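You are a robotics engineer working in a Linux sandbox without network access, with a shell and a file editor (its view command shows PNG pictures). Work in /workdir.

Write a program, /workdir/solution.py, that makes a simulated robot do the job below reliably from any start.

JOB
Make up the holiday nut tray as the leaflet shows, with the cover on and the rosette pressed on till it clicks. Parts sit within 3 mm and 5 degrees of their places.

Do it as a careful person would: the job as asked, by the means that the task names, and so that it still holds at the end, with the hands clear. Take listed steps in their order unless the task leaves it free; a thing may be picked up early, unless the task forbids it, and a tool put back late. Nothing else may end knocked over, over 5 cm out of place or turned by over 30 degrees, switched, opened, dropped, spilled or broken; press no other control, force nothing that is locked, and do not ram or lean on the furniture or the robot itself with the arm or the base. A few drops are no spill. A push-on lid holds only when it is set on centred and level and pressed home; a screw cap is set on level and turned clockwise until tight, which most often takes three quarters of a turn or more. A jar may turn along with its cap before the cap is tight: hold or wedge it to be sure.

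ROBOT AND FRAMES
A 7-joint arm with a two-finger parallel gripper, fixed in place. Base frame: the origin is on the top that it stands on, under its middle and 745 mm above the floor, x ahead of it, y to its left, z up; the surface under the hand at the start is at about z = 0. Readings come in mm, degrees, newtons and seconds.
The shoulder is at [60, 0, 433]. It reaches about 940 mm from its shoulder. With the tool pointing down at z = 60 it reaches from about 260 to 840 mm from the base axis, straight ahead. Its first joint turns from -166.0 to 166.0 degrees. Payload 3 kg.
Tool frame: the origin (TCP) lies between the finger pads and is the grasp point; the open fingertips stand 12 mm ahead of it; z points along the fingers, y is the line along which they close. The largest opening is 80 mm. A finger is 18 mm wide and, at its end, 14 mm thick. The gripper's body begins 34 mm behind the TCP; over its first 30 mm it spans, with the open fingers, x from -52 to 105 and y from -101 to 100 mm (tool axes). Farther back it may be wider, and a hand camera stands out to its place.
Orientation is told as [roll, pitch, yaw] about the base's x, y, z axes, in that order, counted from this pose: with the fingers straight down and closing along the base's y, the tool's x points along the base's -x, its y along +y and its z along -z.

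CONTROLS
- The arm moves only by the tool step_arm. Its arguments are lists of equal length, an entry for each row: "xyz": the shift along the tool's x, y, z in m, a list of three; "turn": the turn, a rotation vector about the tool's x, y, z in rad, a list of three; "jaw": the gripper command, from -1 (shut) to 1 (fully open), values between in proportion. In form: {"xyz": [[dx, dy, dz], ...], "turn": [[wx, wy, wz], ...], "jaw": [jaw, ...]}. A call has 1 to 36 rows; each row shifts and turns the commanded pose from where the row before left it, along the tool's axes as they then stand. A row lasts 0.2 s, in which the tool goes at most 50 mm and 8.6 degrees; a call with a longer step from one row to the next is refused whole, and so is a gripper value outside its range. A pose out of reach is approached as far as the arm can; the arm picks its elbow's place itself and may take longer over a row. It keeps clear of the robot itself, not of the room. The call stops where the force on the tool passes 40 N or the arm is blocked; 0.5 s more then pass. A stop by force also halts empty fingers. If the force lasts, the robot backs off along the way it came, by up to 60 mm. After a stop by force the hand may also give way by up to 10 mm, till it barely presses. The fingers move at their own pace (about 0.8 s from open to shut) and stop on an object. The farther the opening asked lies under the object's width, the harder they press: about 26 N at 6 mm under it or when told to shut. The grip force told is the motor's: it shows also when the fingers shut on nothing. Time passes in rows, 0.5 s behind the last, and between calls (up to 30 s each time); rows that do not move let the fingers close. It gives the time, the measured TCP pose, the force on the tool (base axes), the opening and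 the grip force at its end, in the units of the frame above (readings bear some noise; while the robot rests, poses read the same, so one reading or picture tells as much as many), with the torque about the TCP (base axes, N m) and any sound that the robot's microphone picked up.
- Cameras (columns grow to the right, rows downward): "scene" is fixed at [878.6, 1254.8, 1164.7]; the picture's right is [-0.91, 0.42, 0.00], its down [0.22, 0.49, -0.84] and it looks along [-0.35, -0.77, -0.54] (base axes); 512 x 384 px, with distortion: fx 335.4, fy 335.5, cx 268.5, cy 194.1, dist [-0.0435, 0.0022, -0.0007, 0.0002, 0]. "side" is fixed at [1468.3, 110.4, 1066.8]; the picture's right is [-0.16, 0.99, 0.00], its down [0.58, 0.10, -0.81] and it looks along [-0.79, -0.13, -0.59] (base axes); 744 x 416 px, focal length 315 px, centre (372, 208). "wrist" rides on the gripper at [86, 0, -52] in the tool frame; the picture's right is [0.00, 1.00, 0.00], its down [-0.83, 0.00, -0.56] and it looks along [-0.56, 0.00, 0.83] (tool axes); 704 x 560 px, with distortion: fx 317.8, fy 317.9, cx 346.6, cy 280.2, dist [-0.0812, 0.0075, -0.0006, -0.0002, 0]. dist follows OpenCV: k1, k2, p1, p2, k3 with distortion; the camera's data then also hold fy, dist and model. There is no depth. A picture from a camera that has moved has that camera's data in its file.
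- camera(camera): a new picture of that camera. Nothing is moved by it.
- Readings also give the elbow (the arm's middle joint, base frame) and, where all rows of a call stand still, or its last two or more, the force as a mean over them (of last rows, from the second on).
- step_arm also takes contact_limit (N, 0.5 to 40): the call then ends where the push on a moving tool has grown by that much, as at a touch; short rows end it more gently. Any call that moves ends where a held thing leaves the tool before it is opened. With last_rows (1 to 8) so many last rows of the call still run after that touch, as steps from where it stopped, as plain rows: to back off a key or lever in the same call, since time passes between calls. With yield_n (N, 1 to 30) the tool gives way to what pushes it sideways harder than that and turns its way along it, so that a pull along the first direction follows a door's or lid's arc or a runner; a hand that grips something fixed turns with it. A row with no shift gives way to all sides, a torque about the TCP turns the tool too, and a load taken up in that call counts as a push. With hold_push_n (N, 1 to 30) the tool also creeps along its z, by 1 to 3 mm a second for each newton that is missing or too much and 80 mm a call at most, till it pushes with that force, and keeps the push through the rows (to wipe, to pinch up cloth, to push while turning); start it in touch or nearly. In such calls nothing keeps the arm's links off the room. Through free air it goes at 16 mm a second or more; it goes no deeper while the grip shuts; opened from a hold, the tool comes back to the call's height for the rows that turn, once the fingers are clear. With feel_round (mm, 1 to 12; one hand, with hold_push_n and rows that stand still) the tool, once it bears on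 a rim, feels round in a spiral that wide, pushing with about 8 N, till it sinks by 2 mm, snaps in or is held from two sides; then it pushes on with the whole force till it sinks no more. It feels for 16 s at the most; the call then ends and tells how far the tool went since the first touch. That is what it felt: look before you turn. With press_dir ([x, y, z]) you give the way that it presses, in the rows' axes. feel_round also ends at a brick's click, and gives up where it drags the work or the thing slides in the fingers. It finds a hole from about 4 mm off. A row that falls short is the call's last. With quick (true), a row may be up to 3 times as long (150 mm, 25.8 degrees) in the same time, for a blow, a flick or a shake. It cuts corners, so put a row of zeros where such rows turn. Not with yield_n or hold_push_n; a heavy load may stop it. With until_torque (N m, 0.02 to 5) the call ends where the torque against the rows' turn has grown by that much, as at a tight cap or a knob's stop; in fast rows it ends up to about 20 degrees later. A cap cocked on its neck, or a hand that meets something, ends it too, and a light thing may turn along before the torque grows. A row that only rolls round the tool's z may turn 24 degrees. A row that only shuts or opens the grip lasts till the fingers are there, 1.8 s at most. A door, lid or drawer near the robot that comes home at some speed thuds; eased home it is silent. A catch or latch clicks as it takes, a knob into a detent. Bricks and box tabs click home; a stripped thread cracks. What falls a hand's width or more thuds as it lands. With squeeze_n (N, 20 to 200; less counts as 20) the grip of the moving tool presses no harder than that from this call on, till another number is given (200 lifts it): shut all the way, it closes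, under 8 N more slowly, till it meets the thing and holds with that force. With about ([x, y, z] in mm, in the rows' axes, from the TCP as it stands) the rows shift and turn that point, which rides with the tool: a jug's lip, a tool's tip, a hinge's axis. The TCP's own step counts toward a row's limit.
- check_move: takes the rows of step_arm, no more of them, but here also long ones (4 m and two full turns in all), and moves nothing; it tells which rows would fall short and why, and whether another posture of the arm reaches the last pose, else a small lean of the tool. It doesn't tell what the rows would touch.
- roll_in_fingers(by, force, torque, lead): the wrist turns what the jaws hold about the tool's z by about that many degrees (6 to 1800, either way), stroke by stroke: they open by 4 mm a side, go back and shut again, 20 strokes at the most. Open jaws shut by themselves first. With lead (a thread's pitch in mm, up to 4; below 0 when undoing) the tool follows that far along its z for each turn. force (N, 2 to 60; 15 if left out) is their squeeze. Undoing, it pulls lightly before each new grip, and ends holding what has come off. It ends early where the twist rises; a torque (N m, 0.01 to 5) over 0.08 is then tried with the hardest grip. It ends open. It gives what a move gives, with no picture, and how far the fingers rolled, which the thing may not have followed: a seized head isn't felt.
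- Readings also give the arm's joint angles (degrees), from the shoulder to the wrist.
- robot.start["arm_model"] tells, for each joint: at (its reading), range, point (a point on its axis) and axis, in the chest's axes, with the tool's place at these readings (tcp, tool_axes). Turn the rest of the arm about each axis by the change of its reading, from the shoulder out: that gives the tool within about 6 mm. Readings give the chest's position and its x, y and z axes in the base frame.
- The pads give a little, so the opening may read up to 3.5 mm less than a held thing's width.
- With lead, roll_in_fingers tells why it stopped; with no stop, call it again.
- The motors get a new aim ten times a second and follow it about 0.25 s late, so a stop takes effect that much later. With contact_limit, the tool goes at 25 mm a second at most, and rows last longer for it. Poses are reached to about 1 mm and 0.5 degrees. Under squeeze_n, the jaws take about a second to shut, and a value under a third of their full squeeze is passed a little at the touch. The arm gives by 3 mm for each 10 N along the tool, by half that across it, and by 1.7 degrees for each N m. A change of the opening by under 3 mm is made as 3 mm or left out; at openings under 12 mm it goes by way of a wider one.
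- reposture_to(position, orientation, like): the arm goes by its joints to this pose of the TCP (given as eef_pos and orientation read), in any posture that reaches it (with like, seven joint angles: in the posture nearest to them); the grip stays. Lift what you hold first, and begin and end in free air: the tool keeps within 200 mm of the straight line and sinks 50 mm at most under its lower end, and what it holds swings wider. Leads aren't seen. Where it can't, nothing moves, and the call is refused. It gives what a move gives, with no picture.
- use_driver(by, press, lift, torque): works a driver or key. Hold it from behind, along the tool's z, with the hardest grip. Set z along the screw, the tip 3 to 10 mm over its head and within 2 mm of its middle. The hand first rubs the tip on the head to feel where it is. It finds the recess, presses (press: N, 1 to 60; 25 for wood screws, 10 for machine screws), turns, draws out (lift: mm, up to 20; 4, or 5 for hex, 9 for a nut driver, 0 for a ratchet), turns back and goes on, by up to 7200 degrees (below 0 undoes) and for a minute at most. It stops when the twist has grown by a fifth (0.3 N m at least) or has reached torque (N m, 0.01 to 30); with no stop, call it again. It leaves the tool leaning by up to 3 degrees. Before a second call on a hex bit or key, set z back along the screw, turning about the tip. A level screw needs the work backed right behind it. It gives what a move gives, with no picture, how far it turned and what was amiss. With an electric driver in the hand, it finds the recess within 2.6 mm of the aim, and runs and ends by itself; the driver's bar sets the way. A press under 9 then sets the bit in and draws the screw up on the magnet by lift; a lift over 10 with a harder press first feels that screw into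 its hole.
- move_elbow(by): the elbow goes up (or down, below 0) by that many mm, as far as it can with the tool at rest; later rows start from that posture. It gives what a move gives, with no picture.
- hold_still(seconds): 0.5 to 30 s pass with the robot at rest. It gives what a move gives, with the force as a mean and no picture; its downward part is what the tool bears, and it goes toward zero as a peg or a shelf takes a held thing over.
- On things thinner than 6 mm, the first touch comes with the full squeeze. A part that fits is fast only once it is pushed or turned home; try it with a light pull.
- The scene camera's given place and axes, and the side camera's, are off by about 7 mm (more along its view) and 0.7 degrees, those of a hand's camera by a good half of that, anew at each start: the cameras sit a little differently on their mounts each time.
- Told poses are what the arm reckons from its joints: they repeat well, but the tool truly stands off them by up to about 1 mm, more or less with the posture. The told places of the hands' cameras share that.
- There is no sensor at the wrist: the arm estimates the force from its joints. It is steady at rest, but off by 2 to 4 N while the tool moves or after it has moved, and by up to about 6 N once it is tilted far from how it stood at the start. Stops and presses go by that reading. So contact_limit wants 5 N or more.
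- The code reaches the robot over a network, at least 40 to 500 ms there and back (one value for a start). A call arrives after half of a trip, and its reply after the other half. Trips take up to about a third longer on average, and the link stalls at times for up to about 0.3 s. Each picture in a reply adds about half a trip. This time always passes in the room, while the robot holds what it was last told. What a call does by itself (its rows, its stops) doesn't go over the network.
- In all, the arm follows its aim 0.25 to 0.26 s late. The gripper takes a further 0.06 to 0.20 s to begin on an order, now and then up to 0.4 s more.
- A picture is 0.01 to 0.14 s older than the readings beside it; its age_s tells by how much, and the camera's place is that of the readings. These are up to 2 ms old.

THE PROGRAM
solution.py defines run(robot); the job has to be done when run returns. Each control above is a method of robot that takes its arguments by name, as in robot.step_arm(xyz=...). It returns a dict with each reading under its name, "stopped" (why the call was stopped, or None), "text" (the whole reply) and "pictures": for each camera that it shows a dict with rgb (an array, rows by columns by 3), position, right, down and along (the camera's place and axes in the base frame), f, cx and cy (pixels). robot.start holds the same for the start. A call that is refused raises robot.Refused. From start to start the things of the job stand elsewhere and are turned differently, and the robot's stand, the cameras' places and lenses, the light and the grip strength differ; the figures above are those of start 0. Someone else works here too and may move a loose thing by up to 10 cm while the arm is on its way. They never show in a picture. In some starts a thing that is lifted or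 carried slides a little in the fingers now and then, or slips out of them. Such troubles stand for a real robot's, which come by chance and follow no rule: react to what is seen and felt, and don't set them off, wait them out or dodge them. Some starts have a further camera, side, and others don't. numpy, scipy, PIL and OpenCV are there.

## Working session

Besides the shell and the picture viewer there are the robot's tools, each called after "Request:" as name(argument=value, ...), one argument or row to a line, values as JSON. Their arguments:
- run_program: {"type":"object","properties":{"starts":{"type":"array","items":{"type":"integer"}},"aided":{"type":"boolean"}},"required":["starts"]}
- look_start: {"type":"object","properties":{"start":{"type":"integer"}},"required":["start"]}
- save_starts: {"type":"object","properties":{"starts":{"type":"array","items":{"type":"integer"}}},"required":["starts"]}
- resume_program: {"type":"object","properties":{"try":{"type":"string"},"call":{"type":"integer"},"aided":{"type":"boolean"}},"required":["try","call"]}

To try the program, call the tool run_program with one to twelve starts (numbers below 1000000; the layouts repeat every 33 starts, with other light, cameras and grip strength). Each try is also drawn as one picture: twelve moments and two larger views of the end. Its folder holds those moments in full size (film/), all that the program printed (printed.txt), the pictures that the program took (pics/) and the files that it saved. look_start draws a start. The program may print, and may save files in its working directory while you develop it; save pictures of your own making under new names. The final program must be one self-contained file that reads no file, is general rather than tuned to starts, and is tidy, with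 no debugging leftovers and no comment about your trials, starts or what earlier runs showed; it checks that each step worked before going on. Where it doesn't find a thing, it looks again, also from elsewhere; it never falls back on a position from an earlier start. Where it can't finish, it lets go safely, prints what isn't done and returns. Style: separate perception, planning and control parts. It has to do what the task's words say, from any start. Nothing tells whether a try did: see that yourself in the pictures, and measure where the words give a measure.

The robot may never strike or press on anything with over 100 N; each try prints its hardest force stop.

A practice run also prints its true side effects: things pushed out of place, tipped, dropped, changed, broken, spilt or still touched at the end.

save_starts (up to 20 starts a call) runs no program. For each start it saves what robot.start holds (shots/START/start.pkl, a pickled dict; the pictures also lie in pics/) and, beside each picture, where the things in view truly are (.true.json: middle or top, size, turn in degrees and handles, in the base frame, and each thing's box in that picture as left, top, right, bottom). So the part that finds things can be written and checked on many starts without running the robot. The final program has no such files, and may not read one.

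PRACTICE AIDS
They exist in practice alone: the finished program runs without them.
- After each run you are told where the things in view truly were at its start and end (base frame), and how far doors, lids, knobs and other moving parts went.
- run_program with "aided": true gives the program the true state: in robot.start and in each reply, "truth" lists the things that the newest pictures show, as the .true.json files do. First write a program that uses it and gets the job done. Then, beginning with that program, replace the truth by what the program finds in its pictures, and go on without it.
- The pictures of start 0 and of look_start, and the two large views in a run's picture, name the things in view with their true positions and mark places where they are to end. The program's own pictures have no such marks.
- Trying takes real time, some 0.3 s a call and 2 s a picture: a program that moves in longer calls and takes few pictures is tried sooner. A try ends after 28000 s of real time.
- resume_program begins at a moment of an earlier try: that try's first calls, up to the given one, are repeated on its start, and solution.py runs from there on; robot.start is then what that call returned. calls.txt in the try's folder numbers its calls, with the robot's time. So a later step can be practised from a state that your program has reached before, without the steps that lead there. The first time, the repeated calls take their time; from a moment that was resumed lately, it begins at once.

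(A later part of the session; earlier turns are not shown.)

```bash
cd /workdir && cat src/50_job.py
```

```text
# =============================================================================
# The job
# =============================================================================

ATTEMPTS = 14
CUP_TOLERANCE = 2.5                 # how far a cup may look to be off the middle of its cell
IN_ITS_CELL = 9.0                   # and how far when it still stands in the cell
SEAT_TOLERANCE = 5.0                # the other parts' seats guide them, so they are home or far off
SAFE_TIPS = 60.0                    # fingertips above this height pass over the small parts


class Setback(Exception):
    """Something did not work, and is to be tried again."""


class Job:
    """Carries out the leaflet's steps and checks each of them."""

    def __init__(self, robot):
        self.arm, self.scene = Arm(robot), Scene()
        self.camera = Camera(robot.start["pictures"]["wrist"], self.arm.pose)
        self.eyes = Eyes(self.camera, self.scene)
        self.steps = leaflet_steps()
        self.fitted = {}                # the number of a step: the part that is in its seat
        self.held = self.hold = None    # the part in the hand, and its pose in the tool frame
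        self.came_by = []               # the poses by which it was lifted
        self.taken = None               # the part that was taken for the present step
        self.dropped = False            # whether that one has yet to be looked for
        self.clicked = False            # whether the part that was seated last has clicked
        self.failed_grips = []

    # ---- moving ------------------------------------------------------------

    def move(self, poses, **options):
        """Follows the poses. False if the arm stopped short."""
        arrived = self.arm.follow(poses, **options)
        self.check_grip()
        return arrived

    def check_grip(self):
        """Notes where the held part is now; a setback if it is no longer in the fingers."""
        part = self.held
        if part is not None:
            part.pose = self.arm.pose @ self.hold
            if self.arm.gap < HANDLING[part.kind].least or "left" in str(self.arm.state["stopped"]):
                self.held, self.dropped = None, True
                part.pose = levelled(part.pose, BOARD_TOP)
                raise Setback(f"the {part} slipped out of the fingers")

    def straight(self, goal, step=30.0, **options):
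        return self.move(paced([self.arm.aim, goal], step), **options)

    def travel(self, goal):
        """Goes to a pose by a way that touches nothing. False if there is none."""
        obstacles, step = Obstacles(self.scene, [self.held]), 45 if self.held is None else 28
        found = ways(self.arm.aim, goal, obstacles, self.arm.opening, self.held, self.hold)
        for poses in itertools.islice(found, 3):
            if not self.arm.reaches(thinned(poses, 30)):
                continue
            if self.move(paced(poses, step) + [goal]):
                return True
            stopped = self.arm.state["stopped"]
            if not stopped:
                return length(self.arm.pose[:3, 3] - goal[:3, 3]) < 10
            reached = np.argmin([length(motion_of(inverse(self.arm.aim) @ pose)) for pose in poses])
            went_back = self.move(paced([self.arm.aim, *poses[max(0, reached - 1)::-1]], step))
            if "blocked" not in stopped or not went_back:
                raise Setback(f"the arm was stopped: {stopped}")
        return False

    def rise(self):
        """Takes the hand, and what it holds, straight up out from among the parts."""
        if self.held is not None:
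            goal = raised(self.held, self.arm.aim, self.hold, CARRY_BOTTOM + 25)
        else:
            goal = shift(z=max(0.0, 130 - self.arm.aim[2, 3])) @ self.arm.aim
        self.straight(goal, 15)

    def unwind(self, allowed=90):
        """Turns the arm upright if it has wound itself up by more than this. True if it did."""
        if self.held is not None or self.arm.twist < allowed:
            return False
        self.rise()
        found = unwinding_ways(self.arm.linkage, self.arm.posture, Obstacles(self.scene), self.arm.opening)
        for lifted, upright in itertools.islice(found, 4):
            if self.arm.take_posture(lifted):
                return self.arm.take_posture(upright)
        return False

    # ---- looking -----------------------------------------------------------

    def look(self):
        return View(self.camera, self.arm.picture(), self.arm.gap)

    def look_at(self, target, swivel, distance=290.0, pitch=12.0):
        """A list with a view of the target from this side, or none if that is out of reach."""
        obstacles = Obstacles(self.scene, [self.held])
        for pose in view_poses(target, swivel, self.camera.mount, distance, pitch):
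            if obstacles.way_clearance([pose], self.arm.opening, self.held, self.hold) > 15 \
                    and self.travel(pose):
                return [self.look()]
        return self.look_at(target, swivel, distance, pitch) if self.unwind(45) else []

    def survey(self, further=0):
        poses = survey_poses(further)
        self.unwind()
        self.straight(shift(z=max(0.0, poses[0][2, 3] - self.arm.aim[2, 3])) @ self.arm.aim, 45)
        return [self.look() for pose in poses if self.travel(pose)]

    def get_bearings(self):
        """Finds the tray, the leaflet, the camera's true seat and then all the parts."""
        for further in range(3):
            views = self.survey(further)
            if self.scene.tray is None:
                views += self.study_tray([(view, view.clear()) for view in views])
            if self.scene.tray is not None and self.take_stock(views):
                return
        if self.scene.tray is None:
            raise Setback("the tray was not found")

    def take_stock(self, views):
        """Adds the parts in these views, with a closer look at unclear ones. True if all are found."""
        for spot in self.eyes.take_stock(views)[:3]:
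            if self.scene.missing():
                self.eyes.take_stock(self.look_at(spot, 180, 230) + self.look_at(spot, 110, 230))
        return not self.scene.missing()

    def study_tray(self, sights):
        """Finds the tray and calibrates the camera on it. Gives the views taken for that."""
        self.scene.leaflet = find_leaflet(sights) or self.scene.leaflet
        pose = find_tray(sights, WORK_AREA)
        if pose is None:
            return []
        tray = Part("tray", "", facing_leaflet(pose, self.scene.leaflet))
        self.scene.parts.append(tray)
        close = [view for swivel in (185, 100, 15, -70) for view in self.look_at(tray.middle, swivel)]
        wide = [view for view, _ in showing(sights, tray.middle, 60)]
        if calibrate(self.camera, close, wide, tray):
            self.scene.tray = tray
            balance_white(self.camera, close, tray)
            for view in close + [view for view, _ in sights]:
                view.colours.clear()
            sights = [(view, view.clear()) for view, _ in sights]
            self.scene.leaflet = find_leaflet(sights) or self.scene.leaflet
        else:
            self.scene.parts.remove(tray)
        return close

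    def locate(self, part, view):
        """Makes sure where a part is. True if this view told that, False if it took a search."""
        if self.eyes.track(part, [view]) or self.eyes.recognise(part, [view], area_round(part.middle, 200)):
            return True
        print(f"The {part} is not where it was; looking for it.")
        self.search(part)
        return False

    def search(self, part):
        """Looks for a part round its last place from several sides, then all over the table."""
        spot, views = part.middle, []
        for swivels in ((180, 90, 0), (-70, 135)):
            views += [view for swivel in swivels for view in self.look_at(spot, swivel, 290)]
            if self.eyes.recognise(part, views, area_round(spot, 200)):
                return
        if self.held is not None or not self.eyes.recognise(part, self.survey(1), WORK_AREA):
            raise Setback(f"the {part} was not found")

    # ---- taking a part -----------------------------------------------------

    def seat(self, step):
        """Where the step's part belongs. The rosette goes on the cover's peg as that stands."""
        if step.kind == "rosette":
            return self.scene.all("cover", "")[0].pose @ shift(z=KNOB_TOP)
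        return self.scene.tray.pose @ step.seat

    def first_reachable(self, plans):
        """The cheapest of the plans that the arm can follow, or None."""
        if not plans:
            return None
        costs = sum((doubts(plans, tool) for tool in self.failed_grips), np.array([p.cost for p in plans]))
        for _ in range(25):
            plan = plans[costs.argmin()]
            if costs.min() == np.inf:
                break
            if self.arm.reaches(rehearsal(self.arm.aim, plan)):
                return plan
            costs += doubts(plans, plan.tool)
        return None

    def direct_plan(self, step, parts):
        return self.first_reachable([plan for part in parts if not part.has_fallen for plan in pick_plans(
            self.scene, part, self.seat(step), self.arm.aim, self.camera.mount)])

    def plan(self, step, parts, aside=False):
        """The best way that the arm can follow to bring one of these parts to its seat.

        Where there is none, or if asked for, it is a way to stand one of them on a free spot first.
        """
        plan = None
        if not aside and not all(part.has_fallen for part in parts):
            plan = self.direct_plan(step, parts) or self.unwind(30) and self.direct_plan(step, parts)
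        plan = plan or self.first_reachable(
            [plan for part in parts for plan in aside_plans(self.scene, part, self.arm.aim)])
        if plan is None:
            self.failed_grips = []
            if not self.unwind(30) and not self.make_room(60):
                self.search(parts[0])
            raise Setback(f"no way was found to take the {name(step)}")
        return plan

    def approach(self, step):
        """Brings the hand in front of a part for this step and gives the plan to take it."""
        if self.dropped:
            self.search(self.taken)
            self.dropped = False
        parts = [part for part in self.scene.all(step.kind, step.variety)
                 if not part.placed and self.taken in (None, part)]
        if not parts:
            self.take_stock(self.survey(1))
            raise Setback(f"no {name(step)} was at hand")
        self.unwind()
        plan, standoff = self.plan(step, parts), shift(z=-HANDLING[step.kind].standoff)
        for _ in range(4):
            self.arm.opening = plan.opening
            if not self.travel(plan.tool @ standoff):
                self.failed_grips.append(plan.tool)
                break
            view = self.look()
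            in_view = self.locate(plan.part, view)
            if in_view:
                self.eyes.check_neighbours(plan.part, view)
            plan = self.plan(step, [plan.part], plan.aside and in_view)
            change = inverse(self.arm.aim) @ plan.tool @ standoff
            if in_view and length(change[:3, 3]) < 30 and length(turn_vector(change)) < 25:
                return plan
        raise Setback(f"the hand did not get to the {plan.part}")

    def reach_in(self, plan):
        """Feels the way to the plan's grip. Gives by how much the fingers were stopped short of it."""
        self.arm.opening = plan.opening
        near = plan.tool @ shift(z=-np.clip(SAFE_TIPS + FINGERTIP - plan.tool[2, 3], 26, 55))
        close = plan.tool @ shift(z=-10)
        last_step = 1.2 if tips_height(plan.tool, plan.opening) < BOARD_TOP + 3 else 3
        self.move(paced([self.arm.aim, plan.tool @ shift(z=-0.8 * HANDLING[plan.part.kind].standoff), near], 25))
        if self.move(paced([self.arm.aim, close], 3) + paced([close, plan.tool], last_step), contact_limit=7):
            return 0.0
        short = length(self.arm.pose[:3, 3] - plan.tool[:3, 3])
        if short > (7 if plan.part.kind == "rosette" and not plan.aside else 3):
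            self.failed_grips.append(plan.tool)
            self.straight(near, 15)
            raise Setback(f"the fingers met something on the way to the {plan.part}")
        self.straight(shift(z=0.7) @ self.arm.aim)
        return short

    def grip(self, plan):
        """Shuts the fingers on the plan's part and gives its pose in the tool frame."""
        handling, hold = HANDLING[plan.part.kind], inverse(plan.grip)
        hold[[0, 2], 3] += (inverse(self.arm.pose) @ plan.tool)[[0, 2], 3]
        self.arm.set_opening(0, squeeze_n=handling.squeeze)
        if not handling.least < self.arm.gap < handling.release - 6:
            self.failed_grips.append(plan.tool)
            self.arm.set_opening(plan.opening)
            raise Setback(f"the fingers did not close on the {plan.part}")
        return hold

    def pick(self, step):
        """Takes a part for this step and lifts it. True if this grip is fit to seat it with."""
        plan = self.approach(step)
        part, short = plan.part, self.reach_in(plan)
        self.hold = self.grip(plan)
        if self.taken is None and part.kind != "rosette" and tilt(part.pose) < 3 and part.pose[2, 3] < 11:
            self.scene.free_spots.append(part.pose[:3, 3])
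        self.held = self.taken = part
        way = lifting_way(part, self.arm.aim, self.hold, self.arm.gap, Obstacles(self.scene, [part]))
        self.came_by = [pose @ self.hold for pose in [self.arm.aim, *way]]
        for pose in way:
            if not self.straight(pose, 12):
                raise Setback(f"the {part} did not come up freely")
        return not plan.aside and short < 3

    def stand_aside(self):
        """Lets the held part go on a free spot, from where it is taken again."""
        part = self.held
        options = landings(landing_poses(self.scene, part), part, self.arm.pose) if part.is_round else []
        for _, release in options[:4]:
            if self.travel(shift(z=55) @ release) and self.arm.reaches([release]):
                break
        else:
            return self.put_back()
        if self.straight(shift(z=10) @ release, 3, contact_limit=7):
            self.straight(shift(z=-2) @ release, 1.5, contact_limit=6)
        self.release(HANDLING[part.kind].openings[0])
        self.dropped = tilt(part.pose) > 25
        if not self.dropped:
            part.pose = levelled(part.pose, part_points(part)[:, 2].min())
        self.straight(self.arm.aim @ shift(z=-RETREAT), 12)
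        self.rise()

    # ---- putting it in its seat --------------------------------------------

    def hover(self, step):
        """Brings the held part over its seat and gives the pose that it is to have there."""
        part = self.held
        base = self.scene.all("cover", "")[0] if step.kind == "rosette" else self.scene.tray
        measured = False
        for _ in range(5):
            options = placings(part, inverse(self.hold), self.seat(step), Obstacles(self.scene, [part]))
            options.sort(key=lambda o: o[0] + 3 * swing(self.arm.aim, o[1] @ inverse(self.hold)))
            for _, target in options[:8]:
                over = target @ shift(z=HOVER[step.kind]) @ inverse(self.hold)
                change = inverse(self.arm.aim) @ over
                if measured and length(change[:3, 3]) < 12 and length(turn_vector(change)) < 12:
                    return target
                if self.travel(over):
                    break
            else:
                break
            view = self.look()
            self.measure_hold(view)
            if part.kind == "cover" and not self.eyes.track(base, [view]):
                self.put_back()
                self.locate(base, self.look())
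                raise Setback("the tray had moved")
            measured = self.locate(base, view)
        raise Setback(f"the {part} could not be brought over its place")

    def measure_hold(self, view):
        part = self.held
        fit = self.eyes.in_hand(part, view)
        if fit.quality < 0.7 * GOOD_FIT[part.kind]:
            print(f"The {part} does not show clearly in the fingers.")
        else:
            change = motion_of(inverse(part.pose) @ fit.pose)
            if part.kind == "divider":
                change *= [1, 0, 1, 0, 1, 0]    # the pads keep it in their plane
            part.pose = part.pose @ motion(change)
            self.hold = inverse(self.arm.pose) @ part.pose

    def place(self, step):
        """Puts the held part into its seat and lets go."""
        part, snaps = self.held, self.arm.snaps
        target = self.hover(step)
        first, *middle, last = [target @ pose @ inverse(self.hold) for pose in entry_way(part)]
        self.straight(first, 12, contact_limit=8)
        self.arm.trim(first)
        if step.kind == "rosette":
            self.straight(middle[0], 1.5, contact_limit=6)
            if self.arm.snaps == snaps:
                self.arm.press(feel_round=5)
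                self.check_grip()
        elif step.kind == "divider":
            if not self.straight(middle[0], 3, contact_limit=10):
                middle[1] = shift(z=(self.arm.aim - middle[0])[2, 3]) @ middle[1]
            self.straight(middle[1], 2)
            if self.move(paced([self.arm.aim, *middle[2:]], 3), contact_limit=12):
                self.straight(last, 1.3, contact_limit=9)
        elif self.straight(middle[0], 3, contact_limit=7):
            self.straight(last, 1.3, contact_limit=7)
        self.clicked = self.arm.snaps > snaps
        if (inverse(target) @ part.pose)[2, 3] > (9 if step.kind == "divider" else 4) and not self.clicked:
            raise Setback(f"the {part} caught on the way into its place")
        self.release(HANDLING[step.kind].release)
        part.pose = target
        self.straight(self.arm.aim @ shift(z=-RETREAT), 12)

    def press_home(self, rosette):
        """Presses on the top of a rosette that sits on its peg, unless it has clicked."""
        if self.clicked:
            return
        top, snaps = moved(rosette.pose, (ROSETTE_HEIGHT + FINGERTIP) * UP), self.arm.snaps
        touch = tool_pose(top, tool_angles(self.arm.aim)[0])
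        self.arm.opening = 0
        if self.travel(shift(z=25) @ touch):
            self.straight(shift(z=-4) @ touch, 1.5, contact_limit=6)
            self.arm.press()
            self.rise()
        if self.arm.snaps == snaps:
            raise Setback("the rosette is on its peg but has not clicked")

    def release(self, opening):
        self.held = None
        self.arm.set_opening(opening)

    def put_back(self):
        """Sets the held part down where it was taken from."""
        part, hold = self.held, self.hold
        way = [pose @ inverse(hold) for pose in reversed(self.came_by)]
        if self.travel(way[0]):
            self.move(paced([self.arm.aim, *way[1:], shift(z=-3) @ way[-1]], 3), contact_limit=7)
        else:
            self.straight(shift(z=-part_points(part)[:, 2].min()) @ self.arm.aim, 3, contact_limit=7)
        self.release(HANDLING[part.kind].release)
        self.rise()

    def inspect(self, part, step):
        """Looks how far a part that was let go is off its seat; at a divider from the side."""
        swivel, errors = polar(self.arm.aim)[3], []
        if part.kind == "divider":
            swivels = *sorted((swivel + 75, swivel - 75), key=lambda other: abs(other - 60)), swivel
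        else:
            swivels = swivel, swivel + (50 if swivel < 60 else -50), 150, 30
        for other in swivels:
            views = self.look_at(part.middle, other, 160 if part.is_round else 230,
                                 -4 if part.kind == "divider" else 8)
            if views and self.locate(self.scene.tray, views[0]):
                errors.append(self.eyes.seat_error(part, self.seat(step), views))
                if len(errors) == 2 or errors[0] < (IN_ITS_CELL if part.kind == "cup" else SEAT_TOLERANCE):
                    break
        return min(errors, default=np.inf)

    def nudge(self, cup, step):
        """Slides a cup that stands in its cell to the middle of it. False if there is no way to."""
        self.unwind()
        plan = self.direct_plan(step, [cup])
        if plan is None:
            return False
        self.arm.opening = plan.opening
        if not self.travel(plan.tool @ shift(z=-RETREAT)):
            return False
        self.reach_in(plan)
        hold = self.grip(plan)
        goal = shift(*(self.seat(step) - self.arm.pose @ hold)[:2, 3], 0.4) @ self.arm.pose
        self.straight(goal, 1.5)
        self.arm.trim(goal)
        cup.pose = levelled(self.arm.pose @ hold, TRAY_FLOOR)
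        self.release(HANDLING["cup"].release)
        self.straight(self.arm.aim @ shift(z=-RETREAT), 12)
        return True

    def settle(self, part, step):
        """Whether a part that was let go is in its seat. A cup that is a little off is put right."""
        error = self.inspect(part, step)
        if part.kind != "cup":
            return error < SEAT_TOLERANCE
        for wanted in (1.6, 1.9, 2.2):
            if wanted < error < IN_ITS_CELL and self.nudge(part, step):
                error = self.inspect(part, step)
        return error < CUP_TOLERANCE

    # ---- the whole job -----------------------------------------------------

    def make_room(self, farthest):
        """Draws the tray away from the robot's base, if it stands too close. True if it did."""
        tray = self.scene.tray
        for touch, pull in itertools.islice(towing_plans(self.scene, farthest), 6):
            self.unwind()
            start, end = shift(*(-8 * unit(pull))) @ touch, shift(*pull) @ touch
            self.arm.opening = TOWING_OPENING
            if self.travel(start @ shift(z=-80)) and self.arm.reaches([start, end]):
                before = tray.middle
                if not self.locate(tray, self.look()) or length(tray.middle - before) > 4:
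                    return self.make_room(farthest)
                if self.straight(start @ shift(z=-20), 8, contact_limit=7) \
                        and self.straight(start, 2.5, contact_limit=7):
                    self.straight(end, 1.5)
                    self.scene.move(tray, shift(*(self.arm.pose - touch)[:2, 3]) @ tray.pose)
                    self.straight(shift(*(-5 * unit(pull))) @ self.arm.aim, 5)
                self.rise()
                self.locate(tray, self.look())
                return True
        return False

    def recover(self, setback):
        print(f"Setback: {setback}.")
        with contextlib.suppress(Setback):
            self.rise()

    def persist(self, action, *arguments):
        """Does something, and does it again after a setback, three times at the most."""
        for _ in range(2):
            try:
                return action(*arguments)
            except Setback as setback:
                self.recover(setback)
        return action(*arguments)

    def carry_out(self, number, in_tray=None):
        """Does a step of the leaflet. A part that is in the tray already is checked first."""
        step, tries_with_grip = self.steps[number], 2
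        self.taken, self.failed_grips = in_tray, []
        for _ in range(ATTEMPTS):
            try:
                if in_tray is None:
                    if self.held is None:
                        tries_with_grip = 2 if self.pick(step) else 0
                    if not tries_with_grip:
                        self.stand_aside()
                        continue
                    tries_with_grip -= 1
                    self.place(step)
                part, in_tray = self.taken, None
                part.placed = False
                if self.settle(part, step):
                    part.placed, self.fitted[number] = True, part
                    return
                print(f"The {part} does not sit right.")
            except Setback as setback:
                self.recover(setback)
        raise Setback(f"the {name(step)} could not be put in its place")

    def shifted_cups(self):
        """Looks over the filled tray and gives the steps whose cups seem to have shifted."""
        tray = self.scene.tray
        views = self.look_at(tray.middle, 150, 220, 20) + self.look_at(tray.middle, 60, 220, 20)
        if not (views and self.locate(tray, views[-1])):
            return []
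        return [number for number, part in self.fitted.items() if part.kind == "cup"
                and self.eyes.seat_error(part, self.seat(self.steps[number]), views) > CUP_TOLERANCE - 0.3]

    def do_all(self):
        self.persist(self.get_bearings)
        self.persist(self.make_room, 40)
        for number, step in enumerate(self.steps):
            for shifted in self.persist(self.shifted_cups) if step.kind == "cover" else []:
                self.carry_out(shifted, self.fitted.pop(shifted))
            self.carry_out(number)
        rosette = self.fitted.pop(number)
        self.persist(self.press_home, rosette)
        self.fitted[number] = rosette

    def withdraw(self):
        """Puts back what is still held and takes the hand clear."""
        with contextlib.suppress(Setback):
            if self.held is not None:
                self.put_back()
        self.release(self.arm.opening or FULL_OPENING)
        self.straight(shift(z=max(0.0, 220 - self.arm.aim[2, 3])) @ self.arm.aim)


def run(robot):
    job = Job(robot)
    try:
        job.do_all()
    except (Setback, robot.Refused) as setback:
        print(f"Stopping: {setback}.")
    job.withdraw()
    left = [name(step) for number, step in enumerate(job.steps) if number not in job.fitted]
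    print("Not done: " + ", ".join(left) + "." if left else "The tray is made up.")
```

```bash
cd /workdir && cat src/00_head.py src/40_control.py
```

```text
"""Makes up the holiday nut tray as its leaflet shows.

The file has five parts: the parts' shapes, perception (wrist camera), planning,
control, and the job's steps. Lengths are in mm and angles in degrees. A pose is
a 4x4 matrix; a part's own frame has its origin in the middle of its foot and z up.
"""
import collections
import contextlib
import functools
import itertools

import cv2
import numpy as np
from scipy import ndimage
from scipy.spatial.transform import Rotation

# =============================================================================
# The parts and the robot
# =============================================================================

# The leaflet's three rows of cups, which run along the long dividers.
CUP_ROWS = (("red", "blue", "green"), ("white", "purple", "white"), ("green", "blue", "red"))

TRAY_SLAB = (111.0, 100.5)          # half sizes of the marble slab
TRAY_OUTSIDE = (104.7, 94.1)        # and of the wooden frame on it
TRAY_INSIDE = (95.8, 85.3)
TRAY_FLOOR, TRAY_TOP = 14.0, 36.0
CELL = (64.0, 57.0)

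DIVIDER_LENGTH = {"long": 198.2, "short": 177.5}
DIVIDER_HEIGHT, DIVIDER_THICKNESS = 22.0, 3.0
BOARD_TOP = 8.0

CUP_RADIUS, CUP_HEIGHT, CUP_MOUTH = 23.7, 38.0, 20.3
CUP_PROFILE = ((19.4, 0), (21.8, 11), (23.2, 22), (CUP_RADIUS, CUP_HEIGHT))    # radius, height
COVER_HALF, COVER_HEIGHT = (108.3, 97.8), 44.3
KNOB_RADIUS, KNOB_TOP, PEG_RADIUS, PEG_TOP = 8.7, 60.0, 3.5, 67.0
ROSETTE_RADIUS, ROSETTE_HEIGHT = 21.0, 22.0
ROSETTE_PROFILE = ((20.4, 10), (20.4, 12.2), (13.8, 17), (8, 20.5), (3, ROSETTE_HEIGHT))     # its head
LEAFLET_SIZE, LEAFLET_LEAN = (420.0, 305.0), 30.0

SHOULDER = np.array([60.0, 0.0, 433.0])
BASE_PLATE = ((-215.0, 148.0), (-132.0, 202.0), (69.0, 101.0))
FULL_OPENING = 80.0
FINGERTIP = 12.0                    # how far the fingertips stand ahead of the TCP
UP = np.array([0.0, 0.0, 1.0])
HAND_DOWN = np.diag([-1.0, 1.0, -1.0, 1.0])


def name(thing):
    return f"{thing.variety} {thing.kind}".strip()


class Part:
    """A thing of the job: its kind, its variety (colour or length) and its pose."""

    def __init__(self, kind, variety, pose):
        self.kind, self.variety, self.pose = kind, variety, pose
        self.placed = False

    def __str__(self):
        return name(self)

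    @property
    def height(self):
        return {"tray": TRAY_TOP, "divider": DIVIDER_HEIGHT, "cup": CUP_HEIGHT,
                "cover": PEG_TOP, "rosette": ROSETTE_HEIGHT}[self.kind]

    @property
    def middle(self):
        return moved(self.pose, [0, 0, self.height / 2])

    @property
    def is_round(self):
        return self.kind in ("cup", "rosette")

    @property
    def has_fallen(self):
        return self.is_round and tilt(self.pose) > (25 if self.kind == "cup" else 10)


class Scene:
    """What is known of the table: the parts found so far and the leaflet's pose and width."""

    def __init__(self):
        self.parts, self.tray, self.leaflet = [], None, None
        self.free_spots = []            # level places from which a part has been taken

    def all(self, kind, variety):
        return [part for part in self.parts if (part.kind, part.variety) == (kind, variety)]

    def missing(self):
        """The sorts of parts that the leaflet calls for and that have not all been found."""
        wanted = collections.Counter((step.kind, step.variety) for step in leaflet_steps())
        return [sort for sort, count in wanted.items() if len(self.all(*sort)) < count]

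    def move(self, part, pose):
        """Gives a part a new pose. What has been placed goes along with the tray."""
        if part is self.tray:
            for other in self.parts:
                if other.placed:
                    other.pose = pose @ inverse(part.pose) @ other.pose
        part.pose = pose


def shift(x=0.0, y=0.0, z=0.0):
    pose = np.eye(4)
    pose[:3, 3] = x, y, z
    return pose


def turn(x=0.0, y=0.0, z=0.0):
    """The turn given by a rotation vector in degrees."""
    pose = np.eye(4)
    pose[:3, :3] = cv2.Rodrigues(np.radians([x, y, z]).astype(float))[0]
    return pose


def inverse(pose):
    back = np.eye(4)
    back[:3, :3] = pose[:3, :3].T
    back[:3, 3] = -pose[:3, :3].T @ pose[:3, 3]
    return back


def moved(pose, points):
    return np.asarray(points, float) @ pose[:3, :3].T + pose[:3, 3]


def turn_vector(pose):
    return Rotation.from_matrix(pose[:3, :3]).as_rotvec(degrees=True)


def heading(vector):
    return np.degrees(np.arctan2(vector[1], vector[0]))


def tilt(pose):
    return np.degrees(np.arccos(np.clip(pose[2, 2], -1, 1)))


def wrapped(angle, low=-180.0):
    return (angle - low) % 360.0 + low


def length(vector):
    return np.linalg.norm(vector, axis=-1)


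def unit(vector):
    return vector / np.maximum(length(vector), 1e-9)[..., None]


def levelled(pose, z=0.0):
    return shift(*pose[:2, 3], z) @ turn(z=heading(pose[:3, 0]))


def tool_pose(position, yaw, pitch=0.0, roll=0.0):
    """A positive pitch swings the fingers toward the camera's side and raises the camera."""
    return shift(*position) @ turn(z=yaw) @ turn(y=pitch) @ turn(x=roll) @ HAND_DOWN


def tool_angles(pose):
    """Yaw, pitch and roll of a tool pose."""
    return Rotation.from_matrix((pose @ HAND_DOWN)[:3, :3]).as_euler("ZYX", degrees=True)


def blend(start, goal, share):
    """The pose that lies this share of the straight way from start to goal."""
    pose = start @ turn(*(share * turn_vector(inverse(start) @ goal)))
    pose[:3, 3] = start[:3, 3] + share * (goal[:3, 3] - start[:3, 3])
    return pose


Step = collections.namedtuple("Step", "kind variety seat")


def leaflet_steps():
    """The parts in the leaflet's order, each with its pose in the tray's frame."""
    steps = [Step("divider", "long", shift(0, side * CELL[1] / 2, TRAY_FLOOR)) for side in (1, -1)]
    steps += [Step("divider", "short", shift(side * CELL[0] / 2, 0, TRAY_FLOOR) @ turn(z=90))
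              for side in (-1, 1)]
    steps += [Step("cup", colour, shift((column - 1) * CELL[0], (1 - row) * CELL[1], TRAY_FLOOR))
              for row, colours in enumerate(CUP_ROWS) for column, colour in enumerate(colours)]
    return steps + [Step("cover", "", shift(z=TRAY_FLOOR)),
                    Step("rosette", "", shift(z=TRAY_FLOOR + KNOB_TOP))]


def ring(radius, z, count):
    angle = np.arange(count) * 2 * np.pi / count
    return np.c_[radius * np.cos(angle), radius * np.sin(angle), np.full(count, float(z))]


def segment(start, end, spacing):
    start, end = np.asarray(start, float), np.asarray(end, float)
    return np.linspace(start, end, max(2, int(length(end - start) / spacing) + 1))


def corners(half, z):
    return [(half[0], half[1], z), (-half[0], half[1], z), (-half[0], -half[1], z),
            (half[0], -half[1], z)]


def rectangle(half, z, spacing):
    loop = corners(half, z)
    return np.vstack([segment(loop[i - 1], loop[i], spacing) for i in range(4)])


def box_corners(boxes):
    return np.array([corner for box in boxes for corner in itertools.product(*box)])


def box_distance(boxes, points):
    """Each point's signed distance from the nearest of the boxes."""
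    middles, halves = boxes.mean(axis=2), (boxes[..., 1] - boxes[..., 0]) / 2
    outside = [np.abs(points[:, i] - middles[:, [i]]) - halves[:, [i]] for i in range(3)]
    inside = np.minimum(functools.reduce(np.maximum, outside), 0)
    return (np.sqrt(sum(np.maximum(side, 0) ** 2 for side in outside)) + inside).min(axis=0)


@functools.lru_cache(16)
def hand_boxes(opening):
    """The gripper as boxes (x, y, z ranges in the tool frame), the fingers first."""
    gap = opening / 2
    boxes = []
    for near, far, x, z in ((0, 14, 9, (-8, FINGERTIP)), (3, 21, 10, (-20, -8)),
                            (8, 27, 11, (-34, -20))):
        boxes += [((-x, x), (gap + near, gap + far), z), ((-x, x), (-gap - far, -gap - near), z)]
    boxes += [((-22, 22), (-101, 101), (-50, -34)), ((-32, 32), (-101, 101), (-105, -50)),
              ((-52, -22), (-18, 18), (-90, -43)), ((68, 117), (-23, 23), (-90, -38)),
              ((30, 90), (-10, 10), (-120, -65)), ((-52, 52), (-52, 52), (-290, -105))]
    return np.array(boxes, float)


def base_blocks():
    """The robot's plate and its column, each as points on its surface."""
    (x0, x1), (y0, y1), (z0, z1) = BASE_PLATE
    half, middle = np.array([x1 - x0, y1 - y0]) / 2, [(x0 + x1) / 2, (y0 + y1) / 2, 0]
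    plate = [rectangle(half, z, 8) + middle for z in (z0, (z0 + z1) / 2, z1)]
    plate += [rectangle(half - inset, z1, 12) + middle for inset in range(15, 110, 15)]
    column = [ring(75, z, 36) + [SHOULDER[0], 0, 0] for z in np.arange(z1, SHOULDER[2], 25)]
    return np.vstack(plate), np.vstack(column)


BASE_BLOCKS = base_blocks()


def part_blocks(part):
    """What of a part is not transparent, as convex sets of points in its own frame."""
    if part.kind == "tray":
        loops = np.array([corners(half, z) for half in (TRAY_OUTSIDE, TRAY_INSIDE)
                          for z in (TRAY_FLOOR, TRAY_TOP)])
        return [np.vstack([loops[:, i - 1], loops[:, i]]) for i in range(4)]
    if part.kind == "divider":
        return [box_corners(part_boxes(part))]
    profile = {"cup": CUP_PROFILE, "rosette": ROSETTE_PROFILE,
               "cover": ((KNOB_RADIUS, COVER_HEIGHT), (KNOB_RADIUS, PEG_TOP))}[part.kind]
    return [np.vstack([ring(radius, z, 20) for radius, z in profile])]


def part_boxes(part):
    """A part that can be carried, as boxes in its own frame."""
    if part.kind == "divider":
        half = DIVIDER_LENGTH[part.variety] / 2
        return np.array([((-half, half), (-1.5, 1.5), (0, DIVIDER_HEIGHT))])
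    if part.kind == "cover":
        x, y = COVER_HALF
        return np.array([((-x, x), (-y, y), (0, COVER_HEIGHT))])
    radius = CUP_RADIUS if part.kind == "cup" else ROSETTE_RADIUS
    wide, narrow = 0.92 * radius, 0.5 * radius
    return np.array([((-wide, wide), (-narrow, narrow), (0, part.height)),
                     ((-narrow, narrow), (-wide, wide), (0, part.height))])


def part_points(part):
    """Points on the surfaces of a part that the hand could touch, in the base frame."""
    if part.kind == "cup":
        points = [ring(CUP_RADIUS, 38, 24), ring(CUP_RADIUS, 24, 24), ring(21, 11, 20),
                  ring(19, 0, 20), ring(11, 38, 6), ring(9, 0, 5)]
    elif part.kind == "rosette":
        points = [ring(radius, z, 16) for radius, z in ((8, 0), *ROSETTE_PROFILE)]
    elif part.kind == "divider":
        half = DIVIDER_LENGTH[part.variety] / 2
        points = [segment((-half, 0, z), (half, 0, z), 6) for z in (0, 11, DIVIDER_HEIGHT)]
    elif part.kind == "tray":
        points = [rectangle(TRAY_OUTSIDE, TRAY_TOP, 6), rectangle(TRAY_INSIDE, TRAY_TOP, 6),
                  rectangle(TRAY_OUTSIDE, 24, 8), rectangle(TRAY_SLAB, TRAY_FLOOR, 8)]
        points += [rectangle(np.multiply(TRAY_INSIDE, share), TRAY_FLOOR, 12)
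                   for share in np.linspace(0.1, 0.9, 7)]
    else:
        points = [rectangle(COVER_HALF, z, 8) for z in (0, 22, COVER_HEIGHT)]
        points += [rectangle(np.multiply(COVER_HALF, share), COVER_HEIGHT, 11)
                   for share in np.linspace(0.12, 0.89, 8)]
        points += [ring(KNOB_RADIUS, KNOB_TOP, 10), ring(PEG_RADIUS, PEG_TOP, 3)]
    return moved(part.pose, np.vstack(points))
# =============================================================================
# Control
# =============================================================================

MAX_ROWS = 36
PRESS_FORCE = 29.0


class Arm:
    """Moves the tool through poses and keeps track of the commanded pose."""

    def __init__(self, robot):
        self.robot, self.state = robot, robot.start
        self.aim = self.pose
        self.linkage = Linkage(robot.start, self.pose)
        self.opening = FULL_OPENING
        self.snaps = 0                  # how many clicks have been heard

    @property
    def pose(self):
        roll, pitch, yaw = self.state["orientation"]
        return tool_pose(self.state["eef_pos"], yaw, pitch, roll)

    @property
    def gap(self):
        return self.state["finger_gap"]

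    @property
    def posture(self):
        return np.array(self.state["joint angles"])

    @property
    def twist(self):
        """How far the upper arm or the forearm has wound itself from the upright posture."""
        return max(1.3 * abs(self.posture[2]), abs(self.posture[4]))

    def rows(self, poses):
        steps = [inverse(a) @ b for a, b in zip([self.aim] + poses, poses)]
        return dict(xyz=[(step[:3, 3] / 1000).tolist() for step in steps],
                    turn=[np.radians(turn_vector(step)).tolist() for step in steps],
                    jaw=[2 * self.opening / FULL_OPENING - 1] * len(steps))

    def reaches(self, poses):
        """Whether the arm can follow these poses from where it stands."""
        try:
            reply = self.robot.check_move(**self.rows(poses))
        except self.robot.Refused:
            return False
        return "fall short" not in reply["text"]

    def follow(self, poses, **options):
        """Runs one row for each pose. True if the tool got to the last one unstopped."""
        for first in range(0, len(poses), MAX_ROWS):
            chunk = poses[first:first + MAX_ROWS]
            self.state = self.robot.step_arm(**self.rows(chunk), **options)
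            self.snaps += "snap" in str(self.state.get("heard"))
            miss = inverse(chunk[-1]) @ self.pose
            if self.state["stopped"] or length(miss[:3, 3]) > 5 or length(turn_vector(miss)) > 3:
                self.aim = self.pose
                return False
            self.aim = blend(chunk[-1], self.pose, 0.15)
        return True

    def straight(self, goal, step=40.0, **options):
        return self.follow(paced([self.aim, goal], step), **options)

    def set_opening(self, opening, **options):
        """Moves the fingers, and once more if a stop by force has halted them."""
        self.opening = float(np.clip(opening, 0, FULL_OPENING))
        if not self.follow([self.aim], **options):
            self.follow([self.aim], **options)

    def trim(self, goal):
        """Brings the measured pose as close to the goal as the joints resolve."""
        for _ in range(2):
            miss = inverse(self.pose) @ goal
            if length((goal - self.pose)[:2, 3]) < 0.7 and length(turn_vector(miss)) < 0.45:
                break
            if not self.straight(self.aim @ blend(np.eye(4), miss, 0.7)):
                return
        self.aim = goal

    def press(self, **options):
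        """Presses straight down, firmly enough for a push fit."""
        self.follow([self.aim] * 10, hold_push_n=PRESS_FORCE, press_dir=(-UP @ self.aim[:3, :3]).tolist(),
                    **options)
        self.aim = self.pose

    def take_posture(self, posture):
        """Goes by the joints to this posture. True if it got there."""
        pose = self.linkage.tool(posture)
        try:
            self.state = self.robot.reposture_to(position=pose[:3, 3].tolist(), like=posture.tolist(),
                                                 orientation=tool_angles(pose)[::-1].tolist())
        except self.robot.Refused:
            return False
        self.aim = self.pose
        return not self.state["stopped"]

    def picture(self):
        return self.robot.camera(camera="wrist")["pictures"]["wrist"]
```

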